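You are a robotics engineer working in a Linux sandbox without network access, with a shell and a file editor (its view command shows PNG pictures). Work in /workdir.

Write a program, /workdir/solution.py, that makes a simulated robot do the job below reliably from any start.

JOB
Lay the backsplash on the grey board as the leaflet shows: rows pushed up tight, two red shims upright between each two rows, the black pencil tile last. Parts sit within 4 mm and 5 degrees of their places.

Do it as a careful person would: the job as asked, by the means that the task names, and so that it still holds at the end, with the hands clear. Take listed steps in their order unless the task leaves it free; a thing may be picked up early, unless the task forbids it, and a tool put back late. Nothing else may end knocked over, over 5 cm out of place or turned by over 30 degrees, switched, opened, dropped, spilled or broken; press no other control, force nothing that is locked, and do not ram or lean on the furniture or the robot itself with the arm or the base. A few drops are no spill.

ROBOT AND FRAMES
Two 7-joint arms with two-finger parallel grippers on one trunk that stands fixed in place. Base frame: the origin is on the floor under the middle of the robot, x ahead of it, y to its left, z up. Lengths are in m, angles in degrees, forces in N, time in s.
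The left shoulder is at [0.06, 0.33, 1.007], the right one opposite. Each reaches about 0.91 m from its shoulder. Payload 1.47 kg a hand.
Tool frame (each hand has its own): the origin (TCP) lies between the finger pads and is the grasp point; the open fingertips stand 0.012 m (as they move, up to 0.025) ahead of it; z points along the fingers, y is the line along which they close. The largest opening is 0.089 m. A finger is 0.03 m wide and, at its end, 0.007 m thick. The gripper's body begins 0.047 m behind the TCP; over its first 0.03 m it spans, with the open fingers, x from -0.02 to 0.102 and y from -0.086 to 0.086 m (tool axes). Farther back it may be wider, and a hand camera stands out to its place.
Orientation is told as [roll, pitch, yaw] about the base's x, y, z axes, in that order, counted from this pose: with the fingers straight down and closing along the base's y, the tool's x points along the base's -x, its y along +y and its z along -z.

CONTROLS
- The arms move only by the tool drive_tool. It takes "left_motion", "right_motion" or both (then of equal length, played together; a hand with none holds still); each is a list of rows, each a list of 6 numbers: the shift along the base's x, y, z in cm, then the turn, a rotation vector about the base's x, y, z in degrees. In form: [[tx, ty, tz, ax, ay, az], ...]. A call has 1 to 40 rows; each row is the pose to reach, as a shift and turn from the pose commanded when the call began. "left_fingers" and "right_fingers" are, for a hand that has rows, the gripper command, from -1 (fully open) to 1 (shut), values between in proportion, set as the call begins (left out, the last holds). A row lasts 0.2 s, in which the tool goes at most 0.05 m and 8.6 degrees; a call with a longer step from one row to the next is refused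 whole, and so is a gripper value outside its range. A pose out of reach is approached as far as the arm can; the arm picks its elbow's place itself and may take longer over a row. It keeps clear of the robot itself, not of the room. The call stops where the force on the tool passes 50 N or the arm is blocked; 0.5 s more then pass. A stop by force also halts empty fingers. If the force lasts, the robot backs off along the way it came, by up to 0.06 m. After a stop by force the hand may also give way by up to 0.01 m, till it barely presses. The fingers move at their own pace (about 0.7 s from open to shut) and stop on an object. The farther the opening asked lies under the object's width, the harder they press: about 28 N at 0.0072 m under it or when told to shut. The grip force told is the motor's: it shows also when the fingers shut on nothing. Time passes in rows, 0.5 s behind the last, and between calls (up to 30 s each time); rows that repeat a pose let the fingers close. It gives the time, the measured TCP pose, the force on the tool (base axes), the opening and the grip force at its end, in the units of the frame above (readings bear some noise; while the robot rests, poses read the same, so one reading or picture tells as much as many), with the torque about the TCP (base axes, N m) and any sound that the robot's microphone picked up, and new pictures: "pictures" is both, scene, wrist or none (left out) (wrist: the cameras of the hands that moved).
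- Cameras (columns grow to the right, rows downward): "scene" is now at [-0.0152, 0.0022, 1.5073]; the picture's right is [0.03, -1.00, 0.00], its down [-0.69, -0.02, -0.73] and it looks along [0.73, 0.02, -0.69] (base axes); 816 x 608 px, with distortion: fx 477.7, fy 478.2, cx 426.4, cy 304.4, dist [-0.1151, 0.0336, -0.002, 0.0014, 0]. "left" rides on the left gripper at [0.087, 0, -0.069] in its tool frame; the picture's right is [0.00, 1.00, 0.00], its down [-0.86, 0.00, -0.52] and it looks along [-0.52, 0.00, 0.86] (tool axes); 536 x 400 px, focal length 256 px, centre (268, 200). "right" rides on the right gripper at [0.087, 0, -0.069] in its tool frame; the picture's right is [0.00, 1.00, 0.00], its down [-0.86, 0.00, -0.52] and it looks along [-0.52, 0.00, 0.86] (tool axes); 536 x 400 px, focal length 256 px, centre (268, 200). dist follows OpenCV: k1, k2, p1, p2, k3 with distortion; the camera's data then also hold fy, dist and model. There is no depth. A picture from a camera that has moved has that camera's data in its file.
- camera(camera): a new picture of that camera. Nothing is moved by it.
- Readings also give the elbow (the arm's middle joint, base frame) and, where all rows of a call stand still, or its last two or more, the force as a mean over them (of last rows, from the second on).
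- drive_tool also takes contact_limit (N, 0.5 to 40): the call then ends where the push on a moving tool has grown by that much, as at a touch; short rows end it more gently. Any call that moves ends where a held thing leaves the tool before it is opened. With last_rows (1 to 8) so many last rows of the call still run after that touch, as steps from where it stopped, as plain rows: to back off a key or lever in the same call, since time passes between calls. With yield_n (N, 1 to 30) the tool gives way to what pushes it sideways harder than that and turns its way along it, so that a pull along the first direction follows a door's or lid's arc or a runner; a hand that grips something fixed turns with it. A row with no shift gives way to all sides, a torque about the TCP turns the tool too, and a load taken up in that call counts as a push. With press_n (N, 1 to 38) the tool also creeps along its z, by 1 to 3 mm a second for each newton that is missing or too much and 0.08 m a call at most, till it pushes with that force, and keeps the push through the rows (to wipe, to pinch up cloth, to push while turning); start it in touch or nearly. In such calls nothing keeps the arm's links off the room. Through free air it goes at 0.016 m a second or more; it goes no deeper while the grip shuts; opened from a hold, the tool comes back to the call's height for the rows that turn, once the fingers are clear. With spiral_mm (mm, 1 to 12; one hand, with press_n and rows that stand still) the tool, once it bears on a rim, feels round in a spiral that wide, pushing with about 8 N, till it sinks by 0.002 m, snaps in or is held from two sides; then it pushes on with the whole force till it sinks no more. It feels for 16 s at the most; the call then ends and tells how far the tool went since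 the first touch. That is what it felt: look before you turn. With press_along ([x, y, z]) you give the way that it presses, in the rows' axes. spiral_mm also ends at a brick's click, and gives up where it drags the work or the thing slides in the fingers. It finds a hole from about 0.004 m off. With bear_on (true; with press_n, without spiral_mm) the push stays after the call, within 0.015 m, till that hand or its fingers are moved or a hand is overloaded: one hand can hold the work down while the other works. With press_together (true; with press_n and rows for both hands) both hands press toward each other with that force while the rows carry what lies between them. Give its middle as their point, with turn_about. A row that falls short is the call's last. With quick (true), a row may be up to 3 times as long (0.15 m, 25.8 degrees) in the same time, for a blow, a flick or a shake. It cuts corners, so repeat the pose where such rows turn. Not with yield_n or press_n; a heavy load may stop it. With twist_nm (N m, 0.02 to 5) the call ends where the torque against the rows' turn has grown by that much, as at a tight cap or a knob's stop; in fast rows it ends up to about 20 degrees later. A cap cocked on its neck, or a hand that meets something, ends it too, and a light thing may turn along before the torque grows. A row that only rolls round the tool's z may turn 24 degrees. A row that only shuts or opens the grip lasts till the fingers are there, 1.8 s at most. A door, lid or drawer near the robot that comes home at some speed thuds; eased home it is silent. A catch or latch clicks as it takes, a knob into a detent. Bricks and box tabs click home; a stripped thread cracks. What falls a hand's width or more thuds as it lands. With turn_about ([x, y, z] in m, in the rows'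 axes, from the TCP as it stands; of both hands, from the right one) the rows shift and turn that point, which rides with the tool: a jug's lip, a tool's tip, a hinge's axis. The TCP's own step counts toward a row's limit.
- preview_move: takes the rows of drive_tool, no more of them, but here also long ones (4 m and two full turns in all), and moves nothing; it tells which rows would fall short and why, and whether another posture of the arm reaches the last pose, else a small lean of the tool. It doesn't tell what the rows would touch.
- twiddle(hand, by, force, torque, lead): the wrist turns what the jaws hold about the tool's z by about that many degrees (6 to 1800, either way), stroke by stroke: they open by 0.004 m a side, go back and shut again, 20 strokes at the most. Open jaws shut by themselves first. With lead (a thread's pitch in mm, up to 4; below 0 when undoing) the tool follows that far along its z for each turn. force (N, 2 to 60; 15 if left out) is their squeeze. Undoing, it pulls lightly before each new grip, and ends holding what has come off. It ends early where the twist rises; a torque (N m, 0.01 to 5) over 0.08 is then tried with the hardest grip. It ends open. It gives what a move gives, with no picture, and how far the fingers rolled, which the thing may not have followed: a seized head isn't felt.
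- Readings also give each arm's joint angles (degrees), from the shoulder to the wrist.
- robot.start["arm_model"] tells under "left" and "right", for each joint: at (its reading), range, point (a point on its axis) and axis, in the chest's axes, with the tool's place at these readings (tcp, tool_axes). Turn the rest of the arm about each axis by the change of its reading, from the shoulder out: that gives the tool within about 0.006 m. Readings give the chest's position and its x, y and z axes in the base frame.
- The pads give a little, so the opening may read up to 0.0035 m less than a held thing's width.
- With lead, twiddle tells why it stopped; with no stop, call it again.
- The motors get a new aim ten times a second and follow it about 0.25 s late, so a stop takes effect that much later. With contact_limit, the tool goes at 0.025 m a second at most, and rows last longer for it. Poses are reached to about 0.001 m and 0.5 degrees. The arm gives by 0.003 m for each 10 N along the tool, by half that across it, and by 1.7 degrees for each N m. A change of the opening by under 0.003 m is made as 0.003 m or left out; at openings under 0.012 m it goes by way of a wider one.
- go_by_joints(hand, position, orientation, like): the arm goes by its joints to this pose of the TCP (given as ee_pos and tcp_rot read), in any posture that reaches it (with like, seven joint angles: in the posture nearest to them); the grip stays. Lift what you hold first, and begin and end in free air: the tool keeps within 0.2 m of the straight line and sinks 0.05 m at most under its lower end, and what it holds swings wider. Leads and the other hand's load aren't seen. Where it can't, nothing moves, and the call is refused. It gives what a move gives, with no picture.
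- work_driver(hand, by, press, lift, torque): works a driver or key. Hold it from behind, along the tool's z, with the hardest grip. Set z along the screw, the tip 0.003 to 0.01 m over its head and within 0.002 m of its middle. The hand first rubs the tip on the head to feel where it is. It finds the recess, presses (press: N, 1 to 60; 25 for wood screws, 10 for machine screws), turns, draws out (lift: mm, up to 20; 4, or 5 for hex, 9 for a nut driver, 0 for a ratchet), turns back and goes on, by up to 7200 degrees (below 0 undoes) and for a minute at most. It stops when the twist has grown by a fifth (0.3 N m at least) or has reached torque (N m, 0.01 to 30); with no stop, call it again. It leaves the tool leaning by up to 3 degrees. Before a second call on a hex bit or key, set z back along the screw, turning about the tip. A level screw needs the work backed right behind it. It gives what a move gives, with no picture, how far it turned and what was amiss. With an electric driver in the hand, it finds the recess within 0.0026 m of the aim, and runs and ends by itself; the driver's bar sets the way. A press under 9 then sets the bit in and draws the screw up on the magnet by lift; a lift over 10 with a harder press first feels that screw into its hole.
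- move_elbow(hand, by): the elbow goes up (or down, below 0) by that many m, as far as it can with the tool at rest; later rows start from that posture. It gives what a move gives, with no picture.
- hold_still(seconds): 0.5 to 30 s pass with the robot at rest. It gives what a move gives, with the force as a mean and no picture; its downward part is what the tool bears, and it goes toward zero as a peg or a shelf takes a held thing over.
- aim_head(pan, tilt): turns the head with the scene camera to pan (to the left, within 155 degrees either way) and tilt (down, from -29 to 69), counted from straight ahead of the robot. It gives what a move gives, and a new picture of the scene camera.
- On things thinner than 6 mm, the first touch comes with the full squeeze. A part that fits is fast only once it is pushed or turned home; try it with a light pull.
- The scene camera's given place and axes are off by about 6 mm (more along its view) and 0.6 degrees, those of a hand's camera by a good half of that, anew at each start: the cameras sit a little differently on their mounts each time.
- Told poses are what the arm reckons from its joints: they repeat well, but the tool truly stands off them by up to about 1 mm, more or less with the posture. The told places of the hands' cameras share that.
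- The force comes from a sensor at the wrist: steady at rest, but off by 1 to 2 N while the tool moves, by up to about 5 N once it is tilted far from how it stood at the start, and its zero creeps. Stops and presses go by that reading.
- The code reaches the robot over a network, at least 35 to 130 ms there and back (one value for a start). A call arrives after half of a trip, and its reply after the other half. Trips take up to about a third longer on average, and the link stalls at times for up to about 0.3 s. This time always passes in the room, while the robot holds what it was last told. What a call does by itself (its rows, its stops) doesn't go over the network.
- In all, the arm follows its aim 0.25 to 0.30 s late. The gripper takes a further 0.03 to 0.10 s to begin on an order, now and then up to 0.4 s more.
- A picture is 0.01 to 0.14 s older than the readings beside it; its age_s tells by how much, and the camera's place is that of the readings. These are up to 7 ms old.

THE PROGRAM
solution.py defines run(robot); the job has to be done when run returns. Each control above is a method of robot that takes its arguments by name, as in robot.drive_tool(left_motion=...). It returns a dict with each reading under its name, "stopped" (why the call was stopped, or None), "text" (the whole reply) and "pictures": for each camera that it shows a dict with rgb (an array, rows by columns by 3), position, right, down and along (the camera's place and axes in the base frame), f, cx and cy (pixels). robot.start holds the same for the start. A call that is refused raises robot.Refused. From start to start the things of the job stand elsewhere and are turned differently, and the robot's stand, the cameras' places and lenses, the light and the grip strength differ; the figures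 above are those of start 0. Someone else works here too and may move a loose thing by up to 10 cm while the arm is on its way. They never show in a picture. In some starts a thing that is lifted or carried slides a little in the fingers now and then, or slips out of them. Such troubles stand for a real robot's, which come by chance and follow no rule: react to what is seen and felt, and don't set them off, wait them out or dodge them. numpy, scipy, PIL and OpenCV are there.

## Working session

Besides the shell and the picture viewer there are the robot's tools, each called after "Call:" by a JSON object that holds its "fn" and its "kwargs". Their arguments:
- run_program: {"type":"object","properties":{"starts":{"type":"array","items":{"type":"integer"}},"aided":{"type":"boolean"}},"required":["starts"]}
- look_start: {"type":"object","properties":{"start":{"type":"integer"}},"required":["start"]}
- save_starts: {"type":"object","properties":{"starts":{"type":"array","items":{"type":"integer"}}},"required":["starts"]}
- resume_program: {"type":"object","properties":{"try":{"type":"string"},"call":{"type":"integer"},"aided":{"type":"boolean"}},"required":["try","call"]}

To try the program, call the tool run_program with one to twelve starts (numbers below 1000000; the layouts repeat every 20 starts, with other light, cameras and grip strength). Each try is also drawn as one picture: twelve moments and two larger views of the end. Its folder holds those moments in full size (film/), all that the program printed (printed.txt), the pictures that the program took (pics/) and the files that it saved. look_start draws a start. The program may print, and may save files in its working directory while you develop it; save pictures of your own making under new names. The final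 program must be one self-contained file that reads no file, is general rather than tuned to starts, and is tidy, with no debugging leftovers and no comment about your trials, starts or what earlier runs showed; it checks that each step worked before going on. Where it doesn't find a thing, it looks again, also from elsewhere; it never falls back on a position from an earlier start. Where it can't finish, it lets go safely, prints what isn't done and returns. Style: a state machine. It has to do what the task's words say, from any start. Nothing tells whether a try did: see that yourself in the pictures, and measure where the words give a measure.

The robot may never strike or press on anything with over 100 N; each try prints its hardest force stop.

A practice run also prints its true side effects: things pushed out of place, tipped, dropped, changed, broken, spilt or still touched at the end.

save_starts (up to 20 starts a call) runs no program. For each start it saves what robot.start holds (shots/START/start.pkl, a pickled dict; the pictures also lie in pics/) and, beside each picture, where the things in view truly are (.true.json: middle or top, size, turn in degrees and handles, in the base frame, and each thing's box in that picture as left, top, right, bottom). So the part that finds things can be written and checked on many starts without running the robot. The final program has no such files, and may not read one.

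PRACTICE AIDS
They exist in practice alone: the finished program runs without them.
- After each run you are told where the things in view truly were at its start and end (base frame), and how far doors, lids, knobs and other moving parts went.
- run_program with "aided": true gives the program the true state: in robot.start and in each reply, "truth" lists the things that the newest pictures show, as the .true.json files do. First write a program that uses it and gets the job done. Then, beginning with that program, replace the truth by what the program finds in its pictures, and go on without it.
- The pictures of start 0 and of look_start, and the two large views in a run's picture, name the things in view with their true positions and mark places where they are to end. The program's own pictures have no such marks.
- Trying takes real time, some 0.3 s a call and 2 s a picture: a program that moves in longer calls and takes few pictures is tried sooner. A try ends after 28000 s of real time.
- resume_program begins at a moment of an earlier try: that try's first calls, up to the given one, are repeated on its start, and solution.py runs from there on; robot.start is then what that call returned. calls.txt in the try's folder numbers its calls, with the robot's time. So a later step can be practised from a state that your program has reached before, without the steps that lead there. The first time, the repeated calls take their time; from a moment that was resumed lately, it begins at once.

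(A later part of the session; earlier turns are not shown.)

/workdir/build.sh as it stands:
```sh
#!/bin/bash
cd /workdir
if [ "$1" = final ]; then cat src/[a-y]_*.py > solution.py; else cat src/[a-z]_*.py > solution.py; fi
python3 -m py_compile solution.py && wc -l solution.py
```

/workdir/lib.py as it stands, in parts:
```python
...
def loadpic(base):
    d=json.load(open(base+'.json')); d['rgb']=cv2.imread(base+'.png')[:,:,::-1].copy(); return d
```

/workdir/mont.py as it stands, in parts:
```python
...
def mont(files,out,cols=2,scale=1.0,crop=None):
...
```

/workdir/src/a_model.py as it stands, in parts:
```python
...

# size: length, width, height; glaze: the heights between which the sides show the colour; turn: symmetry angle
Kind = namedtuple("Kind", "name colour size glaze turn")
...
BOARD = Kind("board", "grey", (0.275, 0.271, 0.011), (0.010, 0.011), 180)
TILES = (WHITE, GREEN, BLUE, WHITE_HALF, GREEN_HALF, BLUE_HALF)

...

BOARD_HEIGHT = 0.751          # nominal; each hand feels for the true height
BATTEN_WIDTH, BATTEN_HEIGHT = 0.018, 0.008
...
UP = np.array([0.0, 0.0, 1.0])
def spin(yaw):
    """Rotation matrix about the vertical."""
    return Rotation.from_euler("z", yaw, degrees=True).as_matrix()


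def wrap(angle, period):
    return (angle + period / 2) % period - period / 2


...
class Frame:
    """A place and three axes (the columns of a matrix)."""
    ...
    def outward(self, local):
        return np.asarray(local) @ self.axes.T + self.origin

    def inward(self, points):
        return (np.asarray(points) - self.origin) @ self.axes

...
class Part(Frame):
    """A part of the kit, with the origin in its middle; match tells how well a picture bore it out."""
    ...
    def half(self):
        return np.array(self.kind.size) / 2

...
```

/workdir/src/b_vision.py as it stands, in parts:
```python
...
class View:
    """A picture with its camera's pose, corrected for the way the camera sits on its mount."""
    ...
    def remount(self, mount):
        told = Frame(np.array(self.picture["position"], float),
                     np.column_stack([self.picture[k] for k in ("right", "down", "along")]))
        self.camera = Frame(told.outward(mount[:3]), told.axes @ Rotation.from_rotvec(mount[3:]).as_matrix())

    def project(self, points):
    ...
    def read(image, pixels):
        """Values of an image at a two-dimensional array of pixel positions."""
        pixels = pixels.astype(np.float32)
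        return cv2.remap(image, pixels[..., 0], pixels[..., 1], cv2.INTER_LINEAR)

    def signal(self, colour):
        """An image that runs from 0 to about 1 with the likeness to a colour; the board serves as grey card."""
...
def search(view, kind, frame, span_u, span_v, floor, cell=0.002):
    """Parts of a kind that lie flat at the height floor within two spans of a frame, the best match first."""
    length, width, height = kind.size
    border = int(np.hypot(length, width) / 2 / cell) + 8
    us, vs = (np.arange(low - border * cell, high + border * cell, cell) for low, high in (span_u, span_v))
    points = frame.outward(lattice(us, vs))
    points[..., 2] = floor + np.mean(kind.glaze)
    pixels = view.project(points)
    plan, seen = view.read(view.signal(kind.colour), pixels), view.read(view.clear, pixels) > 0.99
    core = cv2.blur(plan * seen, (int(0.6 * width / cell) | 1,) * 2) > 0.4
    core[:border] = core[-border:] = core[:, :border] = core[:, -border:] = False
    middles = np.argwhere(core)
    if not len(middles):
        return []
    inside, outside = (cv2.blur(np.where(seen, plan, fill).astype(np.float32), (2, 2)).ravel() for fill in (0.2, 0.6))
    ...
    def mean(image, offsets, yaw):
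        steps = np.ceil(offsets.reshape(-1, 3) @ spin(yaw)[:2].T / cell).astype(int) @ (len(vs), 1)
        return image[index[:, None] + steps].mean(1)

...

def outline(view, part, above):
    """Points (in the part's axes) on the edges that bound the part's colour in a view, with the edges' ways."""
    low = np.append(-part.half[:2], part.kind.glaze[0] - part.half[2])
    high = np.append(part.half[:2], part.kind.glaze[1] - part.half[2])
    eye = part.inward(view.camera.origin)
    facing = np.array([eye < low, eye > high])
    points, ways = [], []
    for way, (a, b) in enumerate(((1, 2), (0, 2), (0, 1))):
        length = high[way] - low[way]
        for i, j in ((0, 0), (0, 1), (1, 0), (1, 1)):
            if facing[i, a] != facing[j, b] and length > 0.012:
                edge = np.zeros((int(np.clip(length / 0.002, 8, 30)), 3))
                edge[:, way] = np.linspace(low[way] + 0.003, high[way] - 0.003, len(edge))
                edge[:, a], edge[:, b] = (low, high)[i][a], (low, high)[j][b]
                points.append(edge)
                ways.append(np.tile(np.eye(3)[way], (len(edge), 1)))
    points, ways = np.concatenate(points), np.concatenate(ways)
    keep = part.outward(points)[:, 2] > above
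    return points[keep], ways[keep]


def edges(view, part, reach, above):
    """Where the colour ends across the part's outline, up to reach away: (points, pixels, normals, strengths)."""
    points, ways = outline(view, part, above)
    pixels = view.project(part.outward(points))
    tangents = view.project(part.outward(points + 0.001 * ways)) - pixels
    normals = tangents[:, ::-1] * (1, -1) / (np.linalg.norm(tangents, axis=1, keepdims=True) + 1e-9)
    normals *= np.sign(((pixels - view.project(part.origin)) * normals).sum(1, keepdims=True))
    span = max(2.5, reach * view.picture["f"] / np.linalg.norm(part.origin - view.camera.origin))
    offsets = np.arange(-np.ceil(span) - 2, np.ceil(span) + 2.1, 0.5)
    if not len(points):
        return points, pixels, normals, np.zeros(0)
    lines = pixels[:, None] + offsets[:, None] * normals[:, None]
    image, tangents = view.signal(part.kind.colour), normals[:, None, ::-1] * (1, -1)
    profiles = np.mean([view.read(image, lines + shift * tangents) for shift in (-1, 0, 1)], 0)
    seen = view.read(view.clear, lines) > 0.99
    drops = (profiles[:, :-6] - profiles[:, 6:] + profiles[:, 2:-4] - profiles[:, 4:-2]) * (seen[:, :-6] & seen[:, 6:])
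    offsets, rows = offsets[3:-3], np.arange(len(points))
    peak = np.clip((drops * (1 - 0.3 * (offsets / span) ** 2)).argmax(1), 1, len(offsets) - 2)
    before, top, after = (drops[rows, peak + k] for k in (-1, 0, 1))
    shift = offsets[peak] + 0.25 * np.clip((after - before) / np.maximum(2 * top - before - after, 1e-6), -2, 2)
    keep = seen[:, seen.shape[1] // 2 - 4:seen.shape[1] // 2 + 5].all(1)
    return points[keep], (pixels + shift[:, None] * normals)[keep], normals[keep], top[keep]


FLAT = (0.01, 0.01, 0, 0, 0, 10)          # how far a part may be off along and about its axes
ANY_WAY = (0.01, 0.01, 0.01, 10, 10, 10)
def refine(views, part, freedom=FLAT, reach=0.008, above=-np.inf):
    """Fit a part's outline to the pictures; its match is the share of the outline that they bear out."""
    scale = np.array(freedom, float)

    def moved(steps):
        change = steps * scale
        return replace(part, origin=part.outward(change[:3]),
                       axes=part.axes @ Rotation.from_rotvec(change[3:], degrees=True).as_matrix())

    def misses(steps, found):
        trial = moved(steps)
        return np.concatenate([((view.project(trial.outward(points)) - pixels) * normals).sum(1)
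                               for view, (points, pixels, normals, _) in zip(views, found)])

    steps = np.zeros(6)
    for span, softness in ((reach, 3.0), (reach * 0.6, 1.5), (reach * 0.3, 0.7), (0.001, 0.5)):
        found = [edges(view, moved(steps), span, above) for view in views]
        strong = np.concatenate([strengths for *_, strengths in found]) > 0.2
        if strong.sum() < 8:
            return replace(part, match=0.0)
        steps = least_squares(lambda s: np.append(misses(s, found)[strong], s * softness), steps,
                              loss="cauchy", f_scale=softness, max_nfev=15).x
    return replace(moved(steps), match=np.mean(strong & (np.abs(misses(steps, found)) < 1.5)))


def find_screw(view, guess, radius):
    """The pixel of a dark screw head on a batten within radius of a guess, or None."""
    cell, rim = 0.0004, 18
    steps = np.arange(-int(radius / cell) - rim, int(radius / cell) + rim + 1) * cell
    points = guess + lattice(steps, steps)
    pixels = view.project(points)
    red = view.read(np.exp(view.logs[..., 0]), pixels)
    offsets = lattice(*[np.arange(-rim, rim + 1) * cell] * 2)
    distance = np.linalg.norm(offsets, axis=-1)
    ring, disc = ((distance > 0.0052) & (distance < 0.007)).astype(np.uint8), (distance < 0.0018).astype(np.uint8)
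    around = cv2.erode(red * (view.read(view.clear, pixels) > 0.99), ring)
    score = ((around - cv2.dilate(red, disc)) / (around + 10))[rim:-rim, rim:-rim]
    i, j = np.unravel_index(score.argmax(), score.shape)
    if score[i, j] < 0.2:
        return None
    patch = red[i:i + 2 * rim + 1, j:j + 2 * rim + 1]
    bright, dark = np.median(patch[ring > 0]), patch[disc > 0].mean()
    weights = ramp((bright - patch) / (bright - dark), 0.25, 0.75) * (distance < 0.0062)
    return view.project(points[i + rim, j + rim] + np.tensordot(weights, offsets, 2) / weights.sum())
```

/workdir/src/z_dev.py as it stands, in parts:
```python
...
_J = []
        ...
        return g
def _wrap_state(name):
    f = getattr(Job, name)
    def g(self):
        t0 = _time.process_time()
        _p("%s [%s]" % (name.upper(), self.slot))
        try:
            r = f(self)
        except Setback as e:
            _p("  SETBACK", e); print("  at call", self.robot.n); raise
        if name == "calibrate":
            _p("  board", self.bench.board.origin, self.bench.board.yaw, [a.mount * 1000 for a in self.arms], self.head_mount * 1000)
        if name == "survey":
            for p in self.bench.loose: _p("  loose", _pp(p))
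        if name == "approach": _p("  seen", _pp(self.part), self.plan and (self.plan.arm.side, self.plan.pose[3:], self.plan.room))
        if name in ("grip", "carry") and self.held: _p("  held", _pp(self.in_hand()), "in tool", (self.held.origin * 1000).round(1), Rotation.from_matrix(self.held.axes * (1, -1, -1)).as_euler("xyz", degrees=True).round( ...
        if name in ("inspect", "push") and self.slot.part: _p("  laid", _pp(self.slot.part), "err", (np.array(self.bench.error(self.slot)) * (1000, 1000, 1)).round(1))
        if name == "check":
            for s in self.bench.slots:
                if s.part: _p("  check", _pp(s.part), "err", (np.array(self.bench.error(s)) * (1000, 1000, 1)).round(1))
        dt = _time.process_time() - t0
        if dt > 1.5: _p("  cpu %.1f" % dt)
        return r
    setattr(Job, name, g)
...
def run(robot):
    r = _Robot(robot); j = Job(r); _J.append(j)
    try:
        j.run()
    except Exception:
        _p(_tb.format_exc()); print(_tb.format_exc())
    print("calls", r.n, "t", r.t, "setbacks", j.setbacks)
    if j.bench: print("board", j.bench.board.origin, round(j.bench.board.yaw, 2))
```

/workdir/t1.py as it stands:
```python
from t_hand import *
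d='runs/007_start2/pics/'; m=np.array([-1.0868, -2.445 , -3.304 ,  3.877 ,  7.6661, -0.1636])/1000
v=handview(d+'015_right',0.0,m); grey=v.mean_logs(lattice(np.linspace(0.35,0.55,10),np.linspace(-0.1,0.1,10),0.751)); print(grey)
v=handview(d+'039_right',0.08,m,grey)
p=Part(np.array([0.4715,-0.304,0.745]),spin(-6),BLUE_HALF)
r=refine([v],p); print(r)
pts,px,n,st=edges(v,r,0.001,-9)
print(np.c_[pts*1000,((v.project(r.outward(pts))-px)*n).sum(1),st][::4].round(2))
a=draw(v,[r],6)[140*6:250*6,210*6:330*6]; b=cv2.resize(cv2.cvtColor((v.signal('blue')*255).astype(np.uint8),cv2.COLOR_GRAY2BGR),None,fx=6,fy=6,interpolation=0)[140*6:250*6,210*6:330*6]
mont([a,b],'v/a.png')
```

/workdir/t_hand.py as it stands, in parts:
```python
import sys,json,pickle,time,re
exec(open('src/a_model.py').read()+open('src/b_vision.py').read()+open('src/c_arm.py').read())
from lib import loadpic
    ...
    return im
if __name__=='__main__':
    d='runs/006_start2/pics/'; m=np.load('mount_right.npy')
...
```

View /workdir/v/a.png

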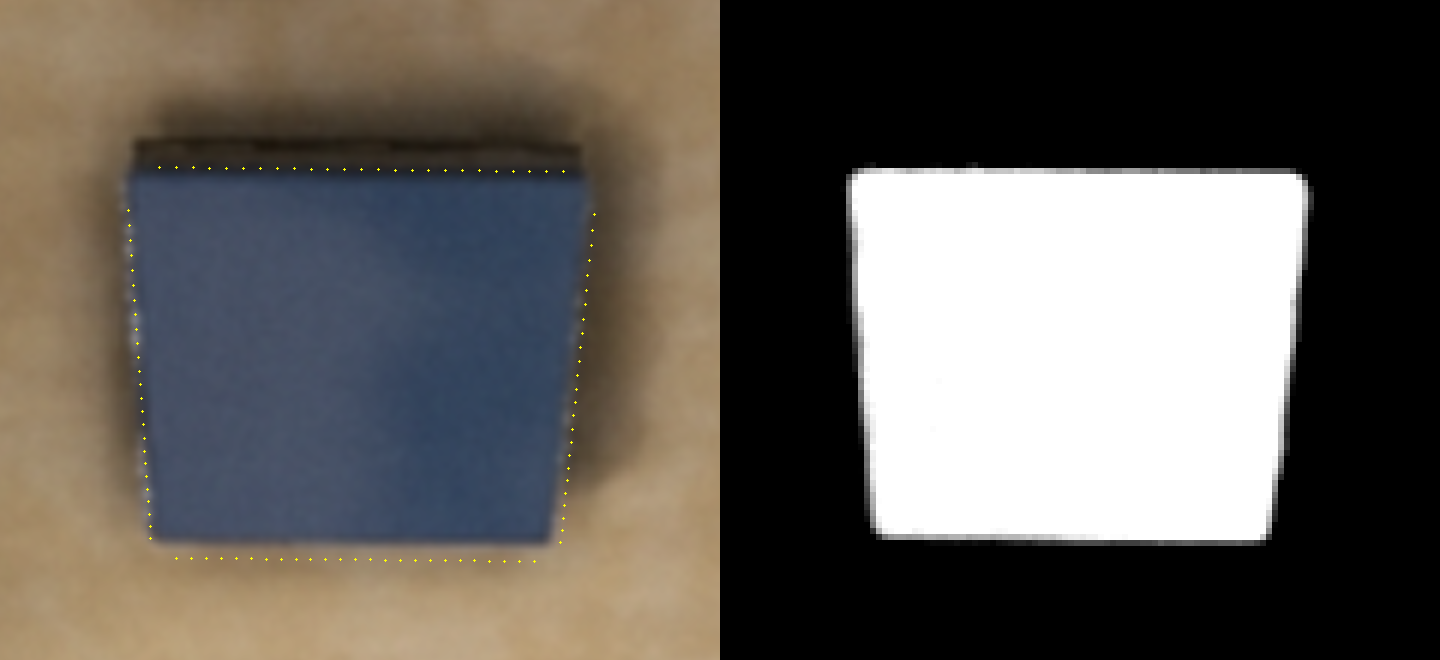

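```bash
cd /workdir && python3 - <<'EOF'
s=open('src/a_model.py').read()
a=s.index('# size: length'); b=s.index('TILES = (')
s=s[:a]+'''# size: length, width, height.  turn: the angle after which the part looks the same again.
# glaze: heights on its sides: down to which the colour may show, down to which it does show, and its upper rim.
Kind = namedtuple("Kind", "name colour size glaze turn")
FULL, HALF, GLAZE = (0.105, 0.050, 0.010), (0.050, 0.050, 0.010), (0.003, 0.0092, 0.0095)
WHITE, GREEN, BLUE = (Kind(c + " tile", c, FULL, GLAZE, 180) for c in ("white", "green", "blue"))
WHITE_HALF, GREEN_HALF, BLUE_HALF = (Kind(c + " half tile", c, HALF, GLAZE, 90) for c in ("white", "green", "blue"))
PENCIL = Kind("pencil tile", "black", (0.269, 0.016, 0.016), (0.0, 0.008, 0.011), 180)
SHIM = Kind("shim", "red", (0.0044, 0.026, 0.040), (0.0, 0.0, 0.040), 180)
BOARD = Kind("board", "grey", (0.275, 0.271, 0.011), (0.011, 0.011, 0.011), 180)
'''+s[b:]
s=s.replace("BOARD_HEIGHT = 0.751 ","BEVEL = 0.0003\nBOARD_HEIGHT = 0.751 ")
open('src/a_model.py','w').write(s)
s=open('src/b_vision.py').read()
s=s.replace('''    low = np.append(-part.half[:2], part.kind.glaze[0] - part.half[2])
    high = np.append(part.half[:2], part.kind.glaze[1] - part.half[2])
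''','''    low = np.append(BEVEL - part.half[:2], part.kind.glaze[1] - part.half[2])
    high = np.append(part.half[:2] - BEVEL, part.kind.glaze[2] - part.half[2])
''')
s=s.replace('''        trial = moved(steps)
        return np.concatenate([((view.project(trial.outward(points)) - pixels) * normals).sum(1)
                               for view, (points, pixels, normals, _) in zip(views, found)])
''','''        trial, result = moved(steps), []
        for view, (points, pixels, normals, _) in zip(views, found):
            lower = points - UP * (glaze[1] - glaze[0]) * (points[:, 2:] + part.half[2] < glaze[1] + 1e-6)
            bounds = ((view.project(trial.outward(np.array([points, lower]))) - pixels) * normals).sum(-1)
            result.append(np.clip(0, bounds.min(0), bounds.max(0)))
        return np.concatenate(result)
''')
s=s.replace("    scale = np.array(freedom, float)\n","    scale, glaze = np.array(freedom, float), part.kind.glaze\n")
s=s.replace("np.abs(misses(steps, found)) < 1.5","np.abs(misses(steps, found)) < 1.8")
open('src/b_vision.py','w').write(s)
s=open('src/z_dev.py').read()
s=s.replace('''def _wrap_state''','''import pickle as _pk
_REC = {"views": {}, "fits": []}
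_vinit, _refine = View.__init__, refine
def _vi(self, picture, mount=np.zeros(6), grey=None, hidden=()):
    _vinit(self, picture, mount, grey, hidden)
    self.n = _J[0].robot.n
    _REC["views"][self.n] = dict(pos=np.array(picture["position"]), mount=mount, grey=grey, hidden=hidden, truth=_J[0].robot.truth)
View.__init__ = _vi
def refine(views, part, freedom=FLAT, reach=0.008, above=-np.inf):
    r = _refine(views, part, freedom, reach, above)
    _REC["fits"].append(dict(views=[v.n for v in views], origin=part.origin, axes=part.axes, kind=part.kind.name, freedom=freedom, reach=reach, above=above, out=(r.origin, r.axes, r.match), state=_J[0].now))
    return r
def _wrap_state''')
s=s.replace('''        t0 = _time.process_time()
''','''        t0 = _time.process_time(); self.now = name
''')
s=s.replace('''    print("calls"''','''    if j.bench: _REC["board"] = (j.bench.board.origin, j.bench.board.axes)
    _pk.dump(_REC, open("rec.pkl", "wb"))
    print("calls"''')
open('src/z_dev.py','w').write(s)
EOF
python3 t1.py | head -4; python3 t_hand.py; ./build.sh
cat > rp.py <<'EOF'
"""replay helpers: R=Run('runs/008_start2'); R.view(n); R.fits"""
import glob,pickle,json,sys,time
exec(''.join(open(f).read() for f in sorted(glob.glob('/workdir/src/[a-y]_*.py'))))
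from lib import loadpic
from mont import mont
np.set_printoptions(precision=4,suppress=True,linewidth=190)
KINDS={k.name:k for k in TILES+(PENCIL,SHIM)}
class Run:
    def __init__(s,d):
        if not d.startswith('runs'): d=glob.glob(f'/workdir/runs/{int(d):03d}_*')[0]
        s.d=d; s.rec=pickle.load(open(d+'/rec.pkl','rb')); s.fits=s.rec['fits']; s.board=Frame(*s.rec['board'])
        files=[f[:-5] for f in sorted(glob.glob(d+'/pics/*.json'),key=lambda f:int(f.split('/')[-1].split('_')[0])) if 'true' not in f and '/000_' not in f]
        pos=[np.array(json.load(open(f+'.json'))['position']) for f in files]; s.file={}; k=0
        for n,v in s.rec['views'].items():
            j=k
            while j<len(files) and np.linalg.norm(pos[j]-v['pos'])>2e-4: j+=1
            if j<len(files): s.file[n]=files[j]; k=j+1
    def view(s,n):
        v=s.rec['views'][n]; return View(loadpic(s.file[n]),v['mount'],v['grey'],v['hidden'])
    def img(s,n):
        im=cv2.imread(s.file[n]+'.png'); cv2.putText(im,str(n),(5,20),0,0.7,(0,255,255),2); return im
    def part(s,f): return Part(f['origin'],f['axes'],KINDS[f['kind']])
    def pp(s,p): return '%s %s %s m%.2f'%(p.kind.name,(s.board.inward(p.origin)*1000).round(1),Rotation.from_matrix(s.board.axes.T@p.axes).as_euler('xyz',degrees=True).round(1),p.match)
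def draw(v,parts,s=2,above=-9,mask=False):
    im=v.picture['rgb'][...,::-1].copy()
    if mask: im[v.clear<1]=im[v.clear<1]//2+np.array([60,0,60],np.uint8)
    im=cv2.resize(im,None,fx=s,fy=s,interpolation=cv2.INTER_CUBIC)
    for p in parts:
        for q in v.project(p.outward(outline(v,p,above)[0])): cv2.circle(im,tuple((q*s+(s-1)/2).round().astype(int).tolist()),1,(0,255,255),-1)
    return im
if __name__=='__main__':
    R=Run(sys.argv[1]); ns=[int(a) for a in sys.argv[2:]]
    mont([R.img(n) for n in ns],'/workdir/v/a.png',min(3,len(ns)))
EOF
```

```text
[4.7611 4.7346 4.7115]
Part(origin=array([ 0.472 , -0.3051,  0.745 ]), axes=array([[ 0.9933,  0.1154,  0.    ],
       [-0.1154,  0.9933,  0.    ],
       [ 0.    ,  0.    ,  1.    ]]), kind=Kind(name='blue half tile', colour='blue', size=(0.05, 0.05, 0.01), glaze=(0.003, 0.0092, 0.0095), turn=90), match=np.float64(1.0))
[4.8544 4.8301 4.8055]
038 [ 0.3505 -0.2914  0.745 ] [ 0.   0.  -2.2] 1.0 0.03
038 [ 0.3517 -0.2914  0.747 ] [-0.1 -0.8 -2.1] 1.0 0.02
042 [ 0.3486 -0.2904  0.802 ] [ 0.   0.  -2.5] 0.65 0.02
042 [ 0.3513 -0.2904  0.8025] [ 0.5  1.3 -2.8] 0.86 0.02
043 [ 0.3607 -0.0158  0.802 ] [ 0.  0. 90.] 1.0 0.02
043 [ 0.3609 -0.0188  0.8012] [ 0.2 -1.2 90.2] 0.69 0.02
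050 [ 0.3597 -0.017   0.756 ] [ 0.   0.  89.8] 0.51 0.02
050 [ 0.3605 -0.017   0.7566] [ 0.2  0.2 89.9] 0.56 0.02
059 [ 0.615 -0.218  0.764] [ 0.  0. 90.] 0.0 0.01
059 [ 0.615 -0.218  0.764] [ 0.  0. 90.] 0.0 0.0
061 [ 0.615 -0.218  0.814] [ 0.  0. 90.] 0.0 0.0
061 [ 0.615 -0.218  0.814] [ 0.  0. 90.] 0.0 0.0
1152 solution.py
```

Call:
{"fn": "run_program", "kwargs": {"starts": [2], "aided": true}}

```text
start 2: the program ran to its end; ended at 169 s after 64 calls; force stops 0; side effects: none; picture: runs/008_start2/film.png
truly, at the start (base frame, m): white tile middle [0.361, 0.232, 0.745], turned 10.0 degrees; green tile middle [0.35, -0.29, 0.745], turned -2.0 degrees; blue half tile middle [0.47, -0.304, 0.745], turned -7.0 degrees; green half tile middle [0.468, 0.391, 0.745], turned -16.0 degrees; white tile middle [0.509, 0.312, 0.745], turned 4.0 degrees; white tile middle [0.349, 0.418, 0.745], turned 14.0 degrees; tile shim middle [0.615, 0.362, 0.764], turned -90.0 degrees; tile shim middle [0.615, -0.218, 0.764], turned -90.0 degrees; blue tile middle [0.514, -0.406, 0.745], turned -14.0 degrees; white tile middle [0.37, 0.313, 0.745], turned -8.0 degrees; green half tile middle [0.55, -0.31, 0.745], turned 12.0 degrees; tile shim middle [0.615, 0.3, 0.764], turned -90.0 degrees; tile shim middle [0.615, -0.28, 0.764], turned -90.0 degrees; white half tile middle [0.555, 0.384, 0.745], turned -8.0 degrees; blue tile middle [0.379, -0.408, 0.745], turned -32.0 degrees; white tile middle [0.533, 0.198, 0.745], turned 0.0 degrees
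truly, at the end (base frame, m): white tile middle [0.357, 0.087, 0.761], turned -90.0 degrees; green tile middle [0.356, -0.015, 0.756], turned 90.0 degrees; blue half tile middle [0.357, -0.1, 0.756], turned 90.0 degrees; green half tile middle [0.468, 0.391, 0.745], turned -16.0 degrees; white tile middle [0.509, 0.312, 0.745], turned 4.0 degrees; white tile middle [0.349, 0.418, 0.745], turned 14.0 degrees; tile shim middle [0.615, 0.362, 0.764], turned -90.0 degrees; tile shim middle [0.615, -0.218, 0.764], turned -90.0 degrees; blue tile middle [0.514, -0.406, 0.745], turned -14.0 degrees; white tile middle [0.357, 0.089, 0.771], turned -90.0 degrees; green half tile middle [0.55, -0.31, 0.745], turned 12.0 degrees; tile shim middle [0.615, 0.3, 0.764], turned -90.0 degrees; tile shim middle [0.615, -0.28, 0.764], turned -90.0 degrees; white half tile middle [0.555, 0.384, 0.745], turned -8.0 degrees; blue tile middle [0.379, -0.408, 0.745], turned -32.0 degrees; white tile middle [0.533, 0.198, 0.745], turned 0.0 degrees
  at call 47
Setback in SET_DOWN: the white tile met something above its place
  at call 58
Setback in SET_DOWN: the white tile met something above its place
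  at call 63
Setback in APPROACH: the white tile is not where it was
Not done: white tile of row 1 at +82 mm; green half tile of row 2 at +110 mm; white tile of row 2 at +28 mm; white tile of row 2 at -82 mm; shim of row 2 at +110 mm; shim of row 2 at -110 mm; blue tile of row 3 at +82 mm; white tile of row 3 at -28 mm; green half tile of row 3 at -110 mm; shim of row 3 at +110 mm; shim of row 3 at -110 mm; white half tile of row 4 at +110 mm; blue tile of row 4 at +28 mm; white tile of row 4 at -82 mm; shim of row 4 at +110 mm; shim of row 4 at -110 mm; pencil tile of row 5 at +0 mm
calls 64 t 169.4 setbacks 3
board [0.3207 0.0097 0.7511] 0.13
```

```bash
cd /workdir && grep -v loose runs/008_start2/log.txt | cut -c1-170 | sed -n '25,95p' | grep -v "#.* l n[0-9]* .*xxxx" ; python3 rp.py 8 23 28 29 33 39 45
```

```text
   #19 t60.8 drive r n10 uvh[  30.9 -300.3   77.5] rot[ -0.3   0.  178.3] F[-0.4 -0.2  0. ] w0.0796 j[-36 -28  48 161  31  43 -14]  PIC 
        TRUE green tile [  28.6 -299.8   -6.1] -2.0 tilt 0
  seen green tile uvh [  30.1 -301.3   -6. ] rpy [ 0.   0.  -2.3] m1.00 ('right', array([-2.1888,  0.    ]), 0.018)
GRIP [green tile of row 1 at -28 mm]
   #20 t62.6 drive r n5 uvh[  29.9 -300.8   25.9] rot[ -0.3   0.  178.3] F[-0.2 -0.2  0. ] w0.0604 j[-44 -14  57 164  28  27 -11]  
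   #21 t64.4 drive r n6 uvh[  30.5 -301.1   13.7] rot[ -0.3   0.  178.3] F[-0.2  0.   0. ] w0.0604 j[-47 -10  60 164  24  23  -8] contact_limit=4.0 
   #22 t66.1 drive r n4 uvh[  30.4 -301.1   13.6] rot[ -0.3   0.  177.8] F[-0.2 -0.3 -0.1] w0.0500 j[-47 -10  60 164  24  23  -7]  
  held green tile uvh [  30.1 -301.    -6. ] rpy [ 0.   0.  -2.3] m0.00 in tool [-0.3  0.  19.6] [-0.3 -0.  -0. ]
CARRY [green tile of row 1 at -28 mm]
   #23 t71.3 drive r n22 uvh[ 36.  -26.9  76.4] rot[ -0.4   0.2 -89.7] F[-0.2 -0.1 -0.9] w0.0500 j[-21  15  68 135 -21  41 -28]  PIC 
        TRUE green tile [ 35.2 -28.8  56.9] 90.0 tilt 0
  held green tile uvh [ 35.9 -31.3  56. ] rpy [ 0.8 -1.  90.4] m0.00 in tool [-4.4  0.  20.4] [ 0.4  0.8 -0.2]
SET_DOWN [green tile of row 1 at -28 mm]
   #24 t73.0 drive r n5 uvh[ 35.5 -23.2  39.2] rot[ -0.2  -0.6 -89.7] F[-0.2  0.  -1.2] w0.0500 j[-11  22  57 134 -31  38 -21]  
   #25 t75.0 drive r n7 uvh[ 36.  -22.9  28.2] rot[ -0.2  -0.6 -89.8] F[-0.3  0.1 -1. ] w0.0500 j[ -9  24  55 134 -33  37 -19] contact_limit=3.0 
   #26 t77.1 drive r n9 uvh[ 35.8 -22.9  25.3] rot[ -0.2  -0.5 -89.7] F[-0.3  0.   0.1] w0.0500 j[ -9  24  54 134 -34  37 -19] contact_limit=3.0 stopped in row 8 (right h
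   #27 t78.7 drive r n4 uvh[ 35.8 -22.9  25.3] rot[ -0.2  -0.5 -89.7] F[-0.3  0.1  0.1] w0.0544 j[ -9  24  54 134 -34  37 -19]  
INSPECT [green tile of row 1 at -28 mm]
   #28 t80.3 drive r n5 uvh[ 35.8 -22.7  85.5] rot[ -0.2  -0.5 -89.7] F[-0.3  0.1 -0.2] w0.0544 j[-20  14  68 134 -19  43 -29]  PIC 
        TRUE green tile [ 35.2 -24.8   4.9] 90.0 tilt 0
  laid green tile uvh [ 36.3 -25.2   5. ] rpy [ 0.   0.  90.4] m0.76 err [11.3  2.3  0.4]
CHOOSE [green tile of row 1 at -28 mm]
APPROACH [blue half tile of row 1 at -110 mm]
   #29 t85.1 drive r n20 uvh[ 150.5 -315.    77.3] rot[ -0.3  -0.1 173.9] F[-0.2  0.1 -0.2] w0.0804 j[-45   4  49 140  -4  38  12]  PIC 
        TRUE blue half tile [ 148.6 -314.    -6.1] -7.0 tilt 0
  seen blue half tile uvh [ 150.6 -315.    -6. ] rpy [ 0.   0.  -6.2] m1.00 ('right', array([-6.0926,  0.    ]), 0.018)
GRIP [blue half tile of row 1 at -110 mm]
   #30 t86.8 drive r n5 uvh[ 150.8 -314.9   26. ] rot[ -0.2   0.1 174. ] F[-0.2  0.  -0.1] w0.0615 j[-44  15  46 140 -21  31  25]  
   #31 t88.7 drive r n6 uvh[ 150.2 -314.9   13.6] rot[ -0.2   0.1 174. ] F[-0.4 -0.2 -0.2] w0.0612 j[-42  17  43 140 -24  29  27] contact_limit=4.0 
   #32 t90.3 drive r n4 uvh[ 150.2 -315.    13.8] rot[ -0.2   0.1 174. ] F[-0.3 -0.2  0.1] w0.0500 j[-42  17  43 140 -24  29  27]  
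  held blue half tile uvh [ 150.6 -314.9   -6. ] rpy [ 0.   0.  -6.2] m0.00 in tool [ 0.4  0.  19.8] [-0.2 -0.1  0.1]
CARRY [blue half tile of row 1 at -110 mm]
   #33 t95.6 drive r n23 uvh[  36.  -110.3   76.7] rot[ -0.4   0.2 -89.7] F[-0.3  0.  -0.7] w0.0500 j[-24  -8  62 147  12  38 -62]  PIC 
        TRUE blue half tile [  36.  -111.8   56.9] 90.0 tilt 0
  held blue half tile uvh [  35.9 -111.4   57.1] rpy [ 0.2  0.1 90.1] m0.00 in tool [-1.1 -0.  19.6] [-0.2 -0.3  0.1]
SET_DOWN [blue half tile of row 1 at -110 mm]
   #34 t97.2 drive r n5 uvh[  36.2 -106.7   39.4] rot[ -0.4   0.2 -89.8] F[-0.2  0.1 -0.5] w0.0500 j[-26   6  63 148 -10  30 -45]  
   #35 t99.3 drive r n7 uvh[  36.3 -106.6   27.9] rot[ -0.3   0.2 -89.7] F[-0.2 -0.1 -0.7] w0.0500 j[-23  10  59 148 -17  29 -40] contact_limit=3.0 
   #36 t100.3 drive r n2 uvh[  36.2 -108.8   27.4] rot[ -0.4   0.2 -89.8] F[-0.2  0.  -0.7] w0.0500 j[-24  10  59 148 -16  28 -41] contact_limit=3.0 
   #37 t102.2 drive r n9 uvh[  36.3 -108.3   25. ] rot[ -0.3   0.2 -89.8] F[-0.3 -0.3  0. ] w0.0500 j[-23  10  58 148 -18  28 -40] contact_limit=3.0 stopped in row 7 (rig
   #38 t103.8 drive r n4 uvh[  36.3 -108.3   25. ] rot[ -0.3   0.2 -89.8] F[-0.2  0.  -0.1] w0.0541 j[-23  10  58 148 -18  28 -40]  
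INSPECT [blue half tile of row 1 at -110 mm]
   #39 t105.5 drive r n5 uvh[  35.9 -108.    85. ] rot[ -0.3   0.2 -89.8] F[-0.2  0.1 -0.2] w0.0541 j[-26 -11  64 146  16  40 -64]  PIC 
        TRUE blue half tile [  36.  -109.8    4.9] 90.0 tilt 0
  laid blue half tile uvh [  36.4 -108.6    5. ] rpy [ 0.   0.  89.5] m1.00 err [11.4  1.4 -0.5]
CHOOSE [blue half tile of row 1 at -110 mm]
APPROACH [white tile of row 1 at +82 mm]
   #40 t110.5 drive r n21 uvh[ -21.6 -429.8  268.8] rot[   0.     0.2 -179.8] F[-0.2  0.  -0.1] w0.0541 j[-49 -49  20 145  15  82 -38]  
   #41 t113.3 drive l n11 uvh[ 40.5 221.5  77.7] rot[   0.1    0.  -169.6] F[-0.5  0.   0.6] w0.0801 j[ -7 -17  27 158  12  38  19]  PIC 
        TRUE white tile [ 40.8 222.2  -6.1] 10.0 tilt 0
  seen white tile uvh [ 41.7 222.5  -6. ] rpy [ 0.   0.  10.2] m1.00 ('left', array([10.3334,  0.    ]), 0.018)
GRIP [white tile of row 1 at +82 mm]
   #42 t115.0 drive l n5 uvh[ 41.1 221.9  25.2] rot[   0.    -0.1 -169.5] F[-0.8 -0.1  0.1] w0.0612 j[-10  -5  29 160   6  25  24]  
   #43 t116.8 drive l n6 uvh[ 42.2 222.9  13.4] rot[   0.1    0.  -169.5] F[-0.5 -0.1  0.4] w0.0612 j[-10  -2  29 160   3  22  26] contact_limit=4.0 
   #44 t118.4 drive l n4 uvh[ 42.2 222.9  13.5] rot[   0.1    0.  -169.6] F[-0.8 -0.4  0.7] w0.0500 j[-10  -2  29 160   3  22  26]  
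  held white tile uvh [ 41.7 222.8  -6. ] rpy [ 0.   0.  10.2] m0.00 in tool [-0.5  0.  19.5] [ 0.1 -0.   0.1]
CARRY [white tile of row 1 at +82 mm]
   #45 t123.9 drive l n24 uvh[36.2 82.1 76.2] rot[ 0.1  0.1 90.2] F[-0.7 -0.2 -0.9] w0.0500 j[ 11  -3  28 146   3  37 -53]  PIC 
        TRUE white tile [36.5 84.2 56.9] -90.0 tilt 0
  held white tile uvh [36.2 84.7 57. ] rpy [ -0.   -0.1 -90. ] m0.00 in tool [-2.7 -0.  19.2] [ 0.1 -0.   0.1]
SET_DOWN [white tile of row 1 at +82 mm]
   #46 t125.5 drive l n5 uvh[35.7 76.6 38.8] rot[ 0.1  0.1 90.2] F[-0.3 -0.4 -0.8] w0.0500 j[ 11   4  28 147  -4  30 -48]  
   #47 t127.2 drive l n7 uvh[36.2 77.3 34.2] rot[ 0.1  0.2 90.2] F[-0.9  0.   0.6] w0.0500 j[ 11   5  27 147  -4  29 -48] contact_limit=3.0 stopped in row 5 (left hand): 
  SETBACK the white tile met something above its place
RECOVER [white tile of row 1 at +82 mm]
   #48 t128.8 drive l n4 uvh[36.3 77.3 34.2] rot[ 0.1  0.2 90.2] F[-0.5 -0.4  0.1] w0.0556 j[ 11   5  27 147  -4  29 -48]  
   #49 t130.0 drive l n3 uvh[35.6 77.3 84.3] rot[ 0.   0.2 90.3] F[-0.4 -0.1  0.1] w0.0556 j[ 11  -4  28 145   4  38 -53]  
SURVEY [white tile of row 1 at +82 mm]
   #50 t134.9 drive l n21 uvh[-20.3 410.6 269.1] rot[  0.    0.1 180. ] F[-0.7 -0.3  0.2] w0.0556 j[-23 -45   1 145   1  80 -22]  
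   #51 camera
CHOOSE [white tile of row 1 at +82 mm]
```

```bash
cd /workdir && cat > t1.py <<'EOF'
from rp import *
R=Run('8'); ims=[]
for n in (19,23,28,33,41,45):
    v=R.view(n); f=[f for f in R.fits if f['views']==[n]][0]; p=R.part(f)
    t=min(R.rec['views'][n]['truth'],key=lambda t:np.linalg.norm(t['centre']-p.origin))
    p=Part(np.array(t['centre']),spin(t['yaw']),p.kind)
    row=[]
    eye=p.inward(v.camera.origin); ax=0 if abs(eye[0])>abs(eye[1]) else 1; sg=np.sign(eye[ax])
    for s in (sg,-sg):
        def P(z,side=0):
            q=np.zeros(3); q[ax]=s*p.half[ax]; q[1-ax]=side; q[2]=z-0.005; return v.project(p.outward(q))
        c=P(0.007,0.02).round().astype(int); S=8
        for im in (v.picture['rgb'][...,::-1],cv2.cvtColor((v.signal(p.kind.colour)*255).astype(np.uint8),cv2.COLOR_GRAY2BGR)):
            a=cv2.resize(im[c[1]-14:c[1]+14,c[0]-16:c[0]+16].copy(),None,fx=S,fy=S,interpolation=cv2.INTER_CUBIC)
            for z,col in ((0.01,(0,0,255)),(0.005,(0,255,255)),(0,(255,255,0))):
                for side in (0.02,0.025):
                    q=(P(z,side)-c+(16,14))*S+(S-1)/2; cv2.circle(a,tuple(q.round().astype(int).tolist()),2,col,-1)
            row.append(a)
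    ims+=row
mont(ims,'v/a.png',8,0.9)
EOF
python3 t1.py
```

```text
(no output)
```

View /workdir/v/a.png

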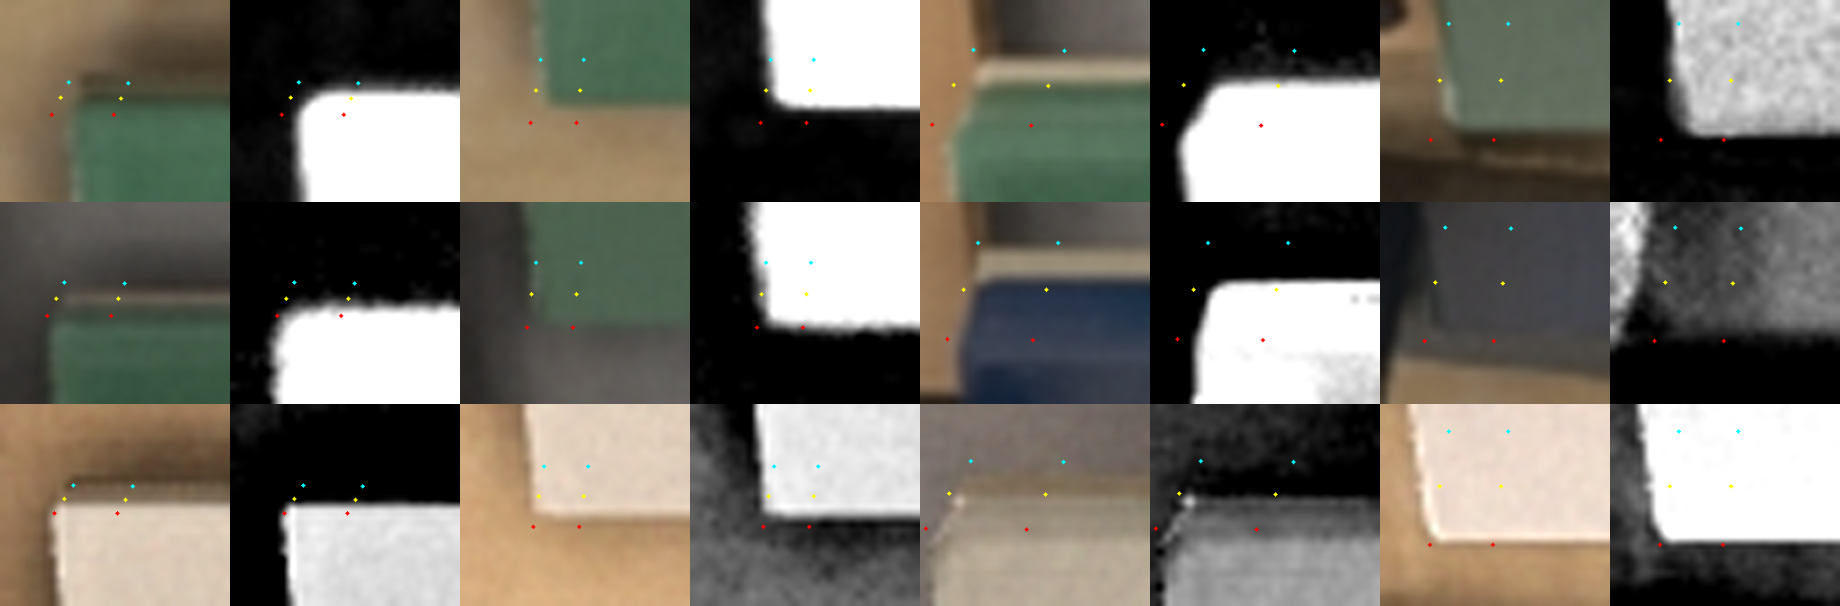

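```bash
cd /workdir && python3 - <<'EOF'
s=open('src/a_model.py').read()
a=s.index('# size: length'); b=s.index('TILES = (')
s=s[:a]+'''# size: length, width, height.  turn: the angle after which the part looks the same again.
# glaze: the height down to which the sides show the colour, the doubt in that, and the radius of the upper edges.
Kind = namedtuple("Kind", "name colour size glaze turn")
FULL, HALF, GLAZE = (0.105, 0.050, 0.010), (0.050, 0.050, 0.010), (0.0055, 0.003, 0.0025)
WHITE, GREEN, BLUE = (Kind(c + " tile", c, FULL, GLAZE, 180) for c in ("white", "green", "blue"))
WHITE_HALF, GREEN_HALF, BLUE_HALF = (Kind(c + " half tile", c, HALF, GLAZE, 90) for c in ("white", "green", "blue"))
PENCIL = Kind("pencil tile", "black", (0.269, 0.016, 0.016), (0.004, 0.004, 0.006), 180)
SHIM = Kind("shim", "red", (0.0044, 0.026, 0.040), (0.0, 0.0, 0.0), 180)
BOARD = Kind("board", "grey", (0.275, 0.271, 0.011), (0.011, 0.0, 0.0), 180)
'''+s[b:]
s=s.replace("BEVEL = 0.0003\n","")
open('src/a_model.py','w').write(s)
s=open('src/b_vision.py').read()
s=s.replace("floor + np.mean(kind.glaze)","floor + (kind.glaze[0] + height) / 2")
a=s.index('def outline('); b=s.index('def edges(')
s=s[:a]+'''def outline(view, part, above):
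    """Points (in the part's axes) on the edges that bound the part's colour in a view, with the edges' ways."""
    foot, _, radius = part.kind.glaze
    bounds = np.array([UP * foot - part.half, part.half])
    eye = part.inward(view.camera.origin)
    facing = np.array([eye < bounds[0], eye > bounds[1]])
    points, ways = [], []
    for way, (a, b) in enumerate(((1, 2), (0, 2), (0, 1))):
        low, high = bounds[:, way]
        for i, j in ((0, 0), (0, 1), (1, 0), (1, 1)):
            if facing[i, a] == facing[j, b] or high - low < 0.0125:
                continue
            corner, outward, direction = np.zeros(3), np.zeros(3), np.eye(3)[way]
            corner[[a, b]], outward[[a, b]] = (bounds[i, a], bounds[j, b]), (2 * i - 1, 2 * j - 1)
            if outward[2] > 0:
                normal = np.cross(direction, eye - corner)
                corner += radius * (normal * np.sign(normal @ outward) / np.linalg.norm(normal) - outward)
            stations = np.linspace(low + 0.003, high - 0.003, int(np.clip((high - low) / 0.002, 8, 30)))
            points += [corner + direction * station for station in stations]
            ways += [direction] * len(stations)
    keep = part.outward(points)[:, 2] > above
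    return np.array(points)[keep], np.array(ways)[keep]


'''+s[b:]
a=s.index('def edges('); b=s.index('FLAT = (')
s=s[:a]+'''Edges = namedtuple("Edges", "points pixels normals strengths doubts")


def edges(view, part, reach, above):
    """Where the colour ends across a part's outline, up to reach away from it."""
    points, ways = outline(view, part, above)
    if not len(points):
        return Edges(points, np.zeros((0, 2)), np.zeros((0, 2)), np.zeros(0), np.zeros(0))
    pixels = view.project(part.outward(points))
    tangents = view.project(part.outward(points + 0.001 * ways)) - pixels
    tangents /= np.linalg.norm(tangents, axis=1, keepdims=True) + 1e-9
    normals = tangents[:, ::-1] * (1, -1)
    normals *= np.sign(((pixels - view.project(part.origin)) * normals).sum(1, keepdims=True))
    foot, doubt, _ = part.kind.glaze
    lower = points - UP * doubt * np.isclose(points[:, 2:] + part.half[2], foot)
    doubts = abs(((view.project(part.outward(lower)) - pixels) * normals).sum(1))

    span = max(2.5, reach * view.picture["f"] / np.linalg.norm(part.origin - view.camera.origin))
    offsets = np.arange(-np.ceil(span) - 2, np.ceil(span) + 2.1, 0.5)
    lines = pixels[:, None] + offsets[:, None] * normals[:, None]
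    profiles = np.mean([view.read(view.signal(part.kind.colour), lines + k * tangents[:, None]) for k in (-1, 0, 1)], 0)
    seen = view.read(view.clear, lines) > 0.99
    drops = (profiles[:, :-6] - profiles[:, 6:] + profiles[:, 2:-4] - profiles[:, 4:-2]) * (seen[:, :-6] & seen[:, 6:])
    offsets = offsets[3:-3]
    peak = np.clip((drops * (1 - 0.3 * (offsets / span) ** 2)).argmax(1), 1, len(offsets) - 2)
    before, top, after = (drops[np.arange(len(points)), peak + k] for k in (-1, 0, 1))
    shifts = offsets[peak] + 0.25 * np.clip((after - before) / np.maximum(2 * top - before - after, 1e-6), -2, 2)
    keep = seen[:, seen.shape[1] // 2 - 4:seen.shape[1] // 2 + 5].all(1)
    return Edges(*(values[keep] for values in (points, pixels + shifts[:, None] * normals, normals, top, doubts)))


'''+s[b:]
a=s.index('    def misses(steps, found)'); b=s.index('def find_screw')
s=s[:a]+'''    def misses(steps, found):
        trial = moved(steps)
        return np.concatenate([((view.project(trial.outward(edge.points)) - edge.pixels) * edge.normals).sum(1)
                               / np.hypot(1, edge.doubts / 1.5) for view, edge in zip(views, found)])

    steps = np.zeros(6)
    for span, softness in ((reach, 3.0), (reach * 0.6, 2.0), (reach * 0.3, 1.5), (0.0015, 1.5)):
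        found = [edges(view, moved(steps), span, above) for view in views]
        strong = np.concatenate([edge.strengths for edge in found]) > 0.2
        if strong.sum() < 8:
            return replace(part, match=0.0)
        steps = least_squares(lambda s: np.append(misses(s, found)[strong], s * softness), steps,
                              loss="cauchy", f_scale=softness, max_nfev=15).x
    return replace(moved(steps), match=np.mean(strong & (abs(misses(steps, found)) < 1.8)))


'''+s[b:]
s=s.replace("    scale, glaze = np.array(freedom, float), part.kind.glaze\n","    scale = np.array(freedom, float)\n")
open('src/b_vision.py','w').write(s)
EOF
cat > t_fit.py <<'EOF'
from rp import *
st=sys.argv[1].split(',')
for r in sys.argv[2:]:
  R=Run(r)
  for f in R.fits:
    if f['state'] not in st: continue
    n=f['views'][0]; v=R.view(n); p=R.part(f); q=refine([v],p,f['freedom'],f['reach'],f['above'])
    T=R.rec['views'][n]['truth']; s=''
    if T:
        t=min(T,key=lambda t:np.linalg.norm(t['centre']-q.origin))
        if np.linalg.norm(t['centre']-q.origin)<0.02: s='err %s %.1f'%(((q.origin-t['centre'])*1000).round(1),wrap(q.yaw-t['yaw'],90))
    print(r,n,f['state'],R.pp(q),'was m%.2f'%f['out'][2],s)
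EOF
python3 t_fit.py approach,carry,inspect 8
```

```text
8 19 approach green tile [  29.3 -301.    -6. ] [ 0.   0.  -2.1] m1.00 was m1.00 err [ 0.7 -1.2  0.1] 0.0
8 19 approach blue half tile [ 150.7 -314.7   -6. ] [ 0.   0.  -6.6] m1.00 was m1.00 err [ 2.2 -0.6  0.1] 0.5
8 19 approach blue tile [  59.6 -418.5   -6. ] [  0.    0.  -31.8] m1.00 was m0.90 err [ 2.3 -0.7  0.1] 0.3
8 19 approach pencil tile [  99.1 -230.3   -3. ] [ 0.   0.  -8.2] m0.61 was m0.53 
8 23 carry green tile [ 36.  -28.1  57.2] [ 0.4  0.3 90.4] m1.00 was m0.69 err [0.8 0.7 0.3] 0.5
8 28 inspect green tile [ 35.7 -25.4   5. ] [ 0.   0.  90.4] m0.96 was m0.76 err [ 0.5 -0.6  0.1] 0.6
8 29 approach blue half tile [ 149.9 -314.9   -6. ] [ 0.  0. -7.] m1.00 was m1.00 err [ 1.4 -0.8  0.1] 0.2
8 29 approach blue tile [ 193.2 -416.7   -6. ] [  0.    0.  -14.5] m1.00 was m1.00 err [ 0.9 -0.6  0.1] -0.4
8 29 approach pencil tile [  96.9 -228.3   -3. ] [ 0.   0.  -9.4] m0.53 was m0.72 
8 29 approach green half tile [ 229.1 -321.4   -6. ] [ 0.   0.  11.6] m1.00 was m1.00 err [ 0.6 -1.1  0.1] -0.2
8 33 carry blue half tile [  35.9 -110.7   57.5] [ 0.2  1.8 90.1] m1.00 was m0.80 err [-0.1  1.   0.6] 0.3
8 39 inspect blue half tile [  36.4 -109.6    5. ] [ 0.   0.  89.4] m1.00 was m1.00 err [0.3 0.2 0.1] -0.5
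8 41 approach white tile [ 40.8 222.4  -6. ] [ 0.   0.  10.2] m1.00 was m1.00 err [-0.   0.2  0.1] 0.3
8 41 approach white tile [ 49.9 304.   -6. ] [ 0.   0.  -7.6] m1.00 was m1.00 err [-0.   0.8  0.1] 0.5
8 41 approach pencil tile [135.8 124.9   8. ] [0.  0.  0.1] m0.50 was m0.40 
8 45 carry white tile [36.9 83.9 57.7] [  0.    0.3 -90.1] m1.00 was m0.99 err [ 0.4 -0.3  0.8] 0.1
8 52 approach white tile [ 50.  303.3  -6. ] [ 0.   0.  -7.5] m1.00 was m1.00 err [0.1 0.1 0.1] 0.7
8 52 approach green half tile [148.3 382.7  -6. ] [  0.    0.  -15.4] m1.00 was m1.00 err [0.2 1.7 0.1] 0.7
8 52 approach white tile [ 28.5 409.7  -6. ] [ 0.   0.  13.5] m1.00 was m1.00 err [-0.6  1.4  0.1] -0.4
8 52 approach white tile [189.8 302.6  -6. ] [0.  0.  4.4] m1.00 was m1.00 err [0.9 0.7 0.1] 0.5
8 56 carry white tile [36.2 86.1 57.9] [ -0.1  -0.6 -89.7] m1.00 was m1.00 err [0.7 1.9 1. ] 0.5
8 63 approach white tile [39.4 87.8  5. ] [  0.    0.  -89.2] m0.50 was m0.50 err [ 2.9 10.6 -4.9] 0.9
```

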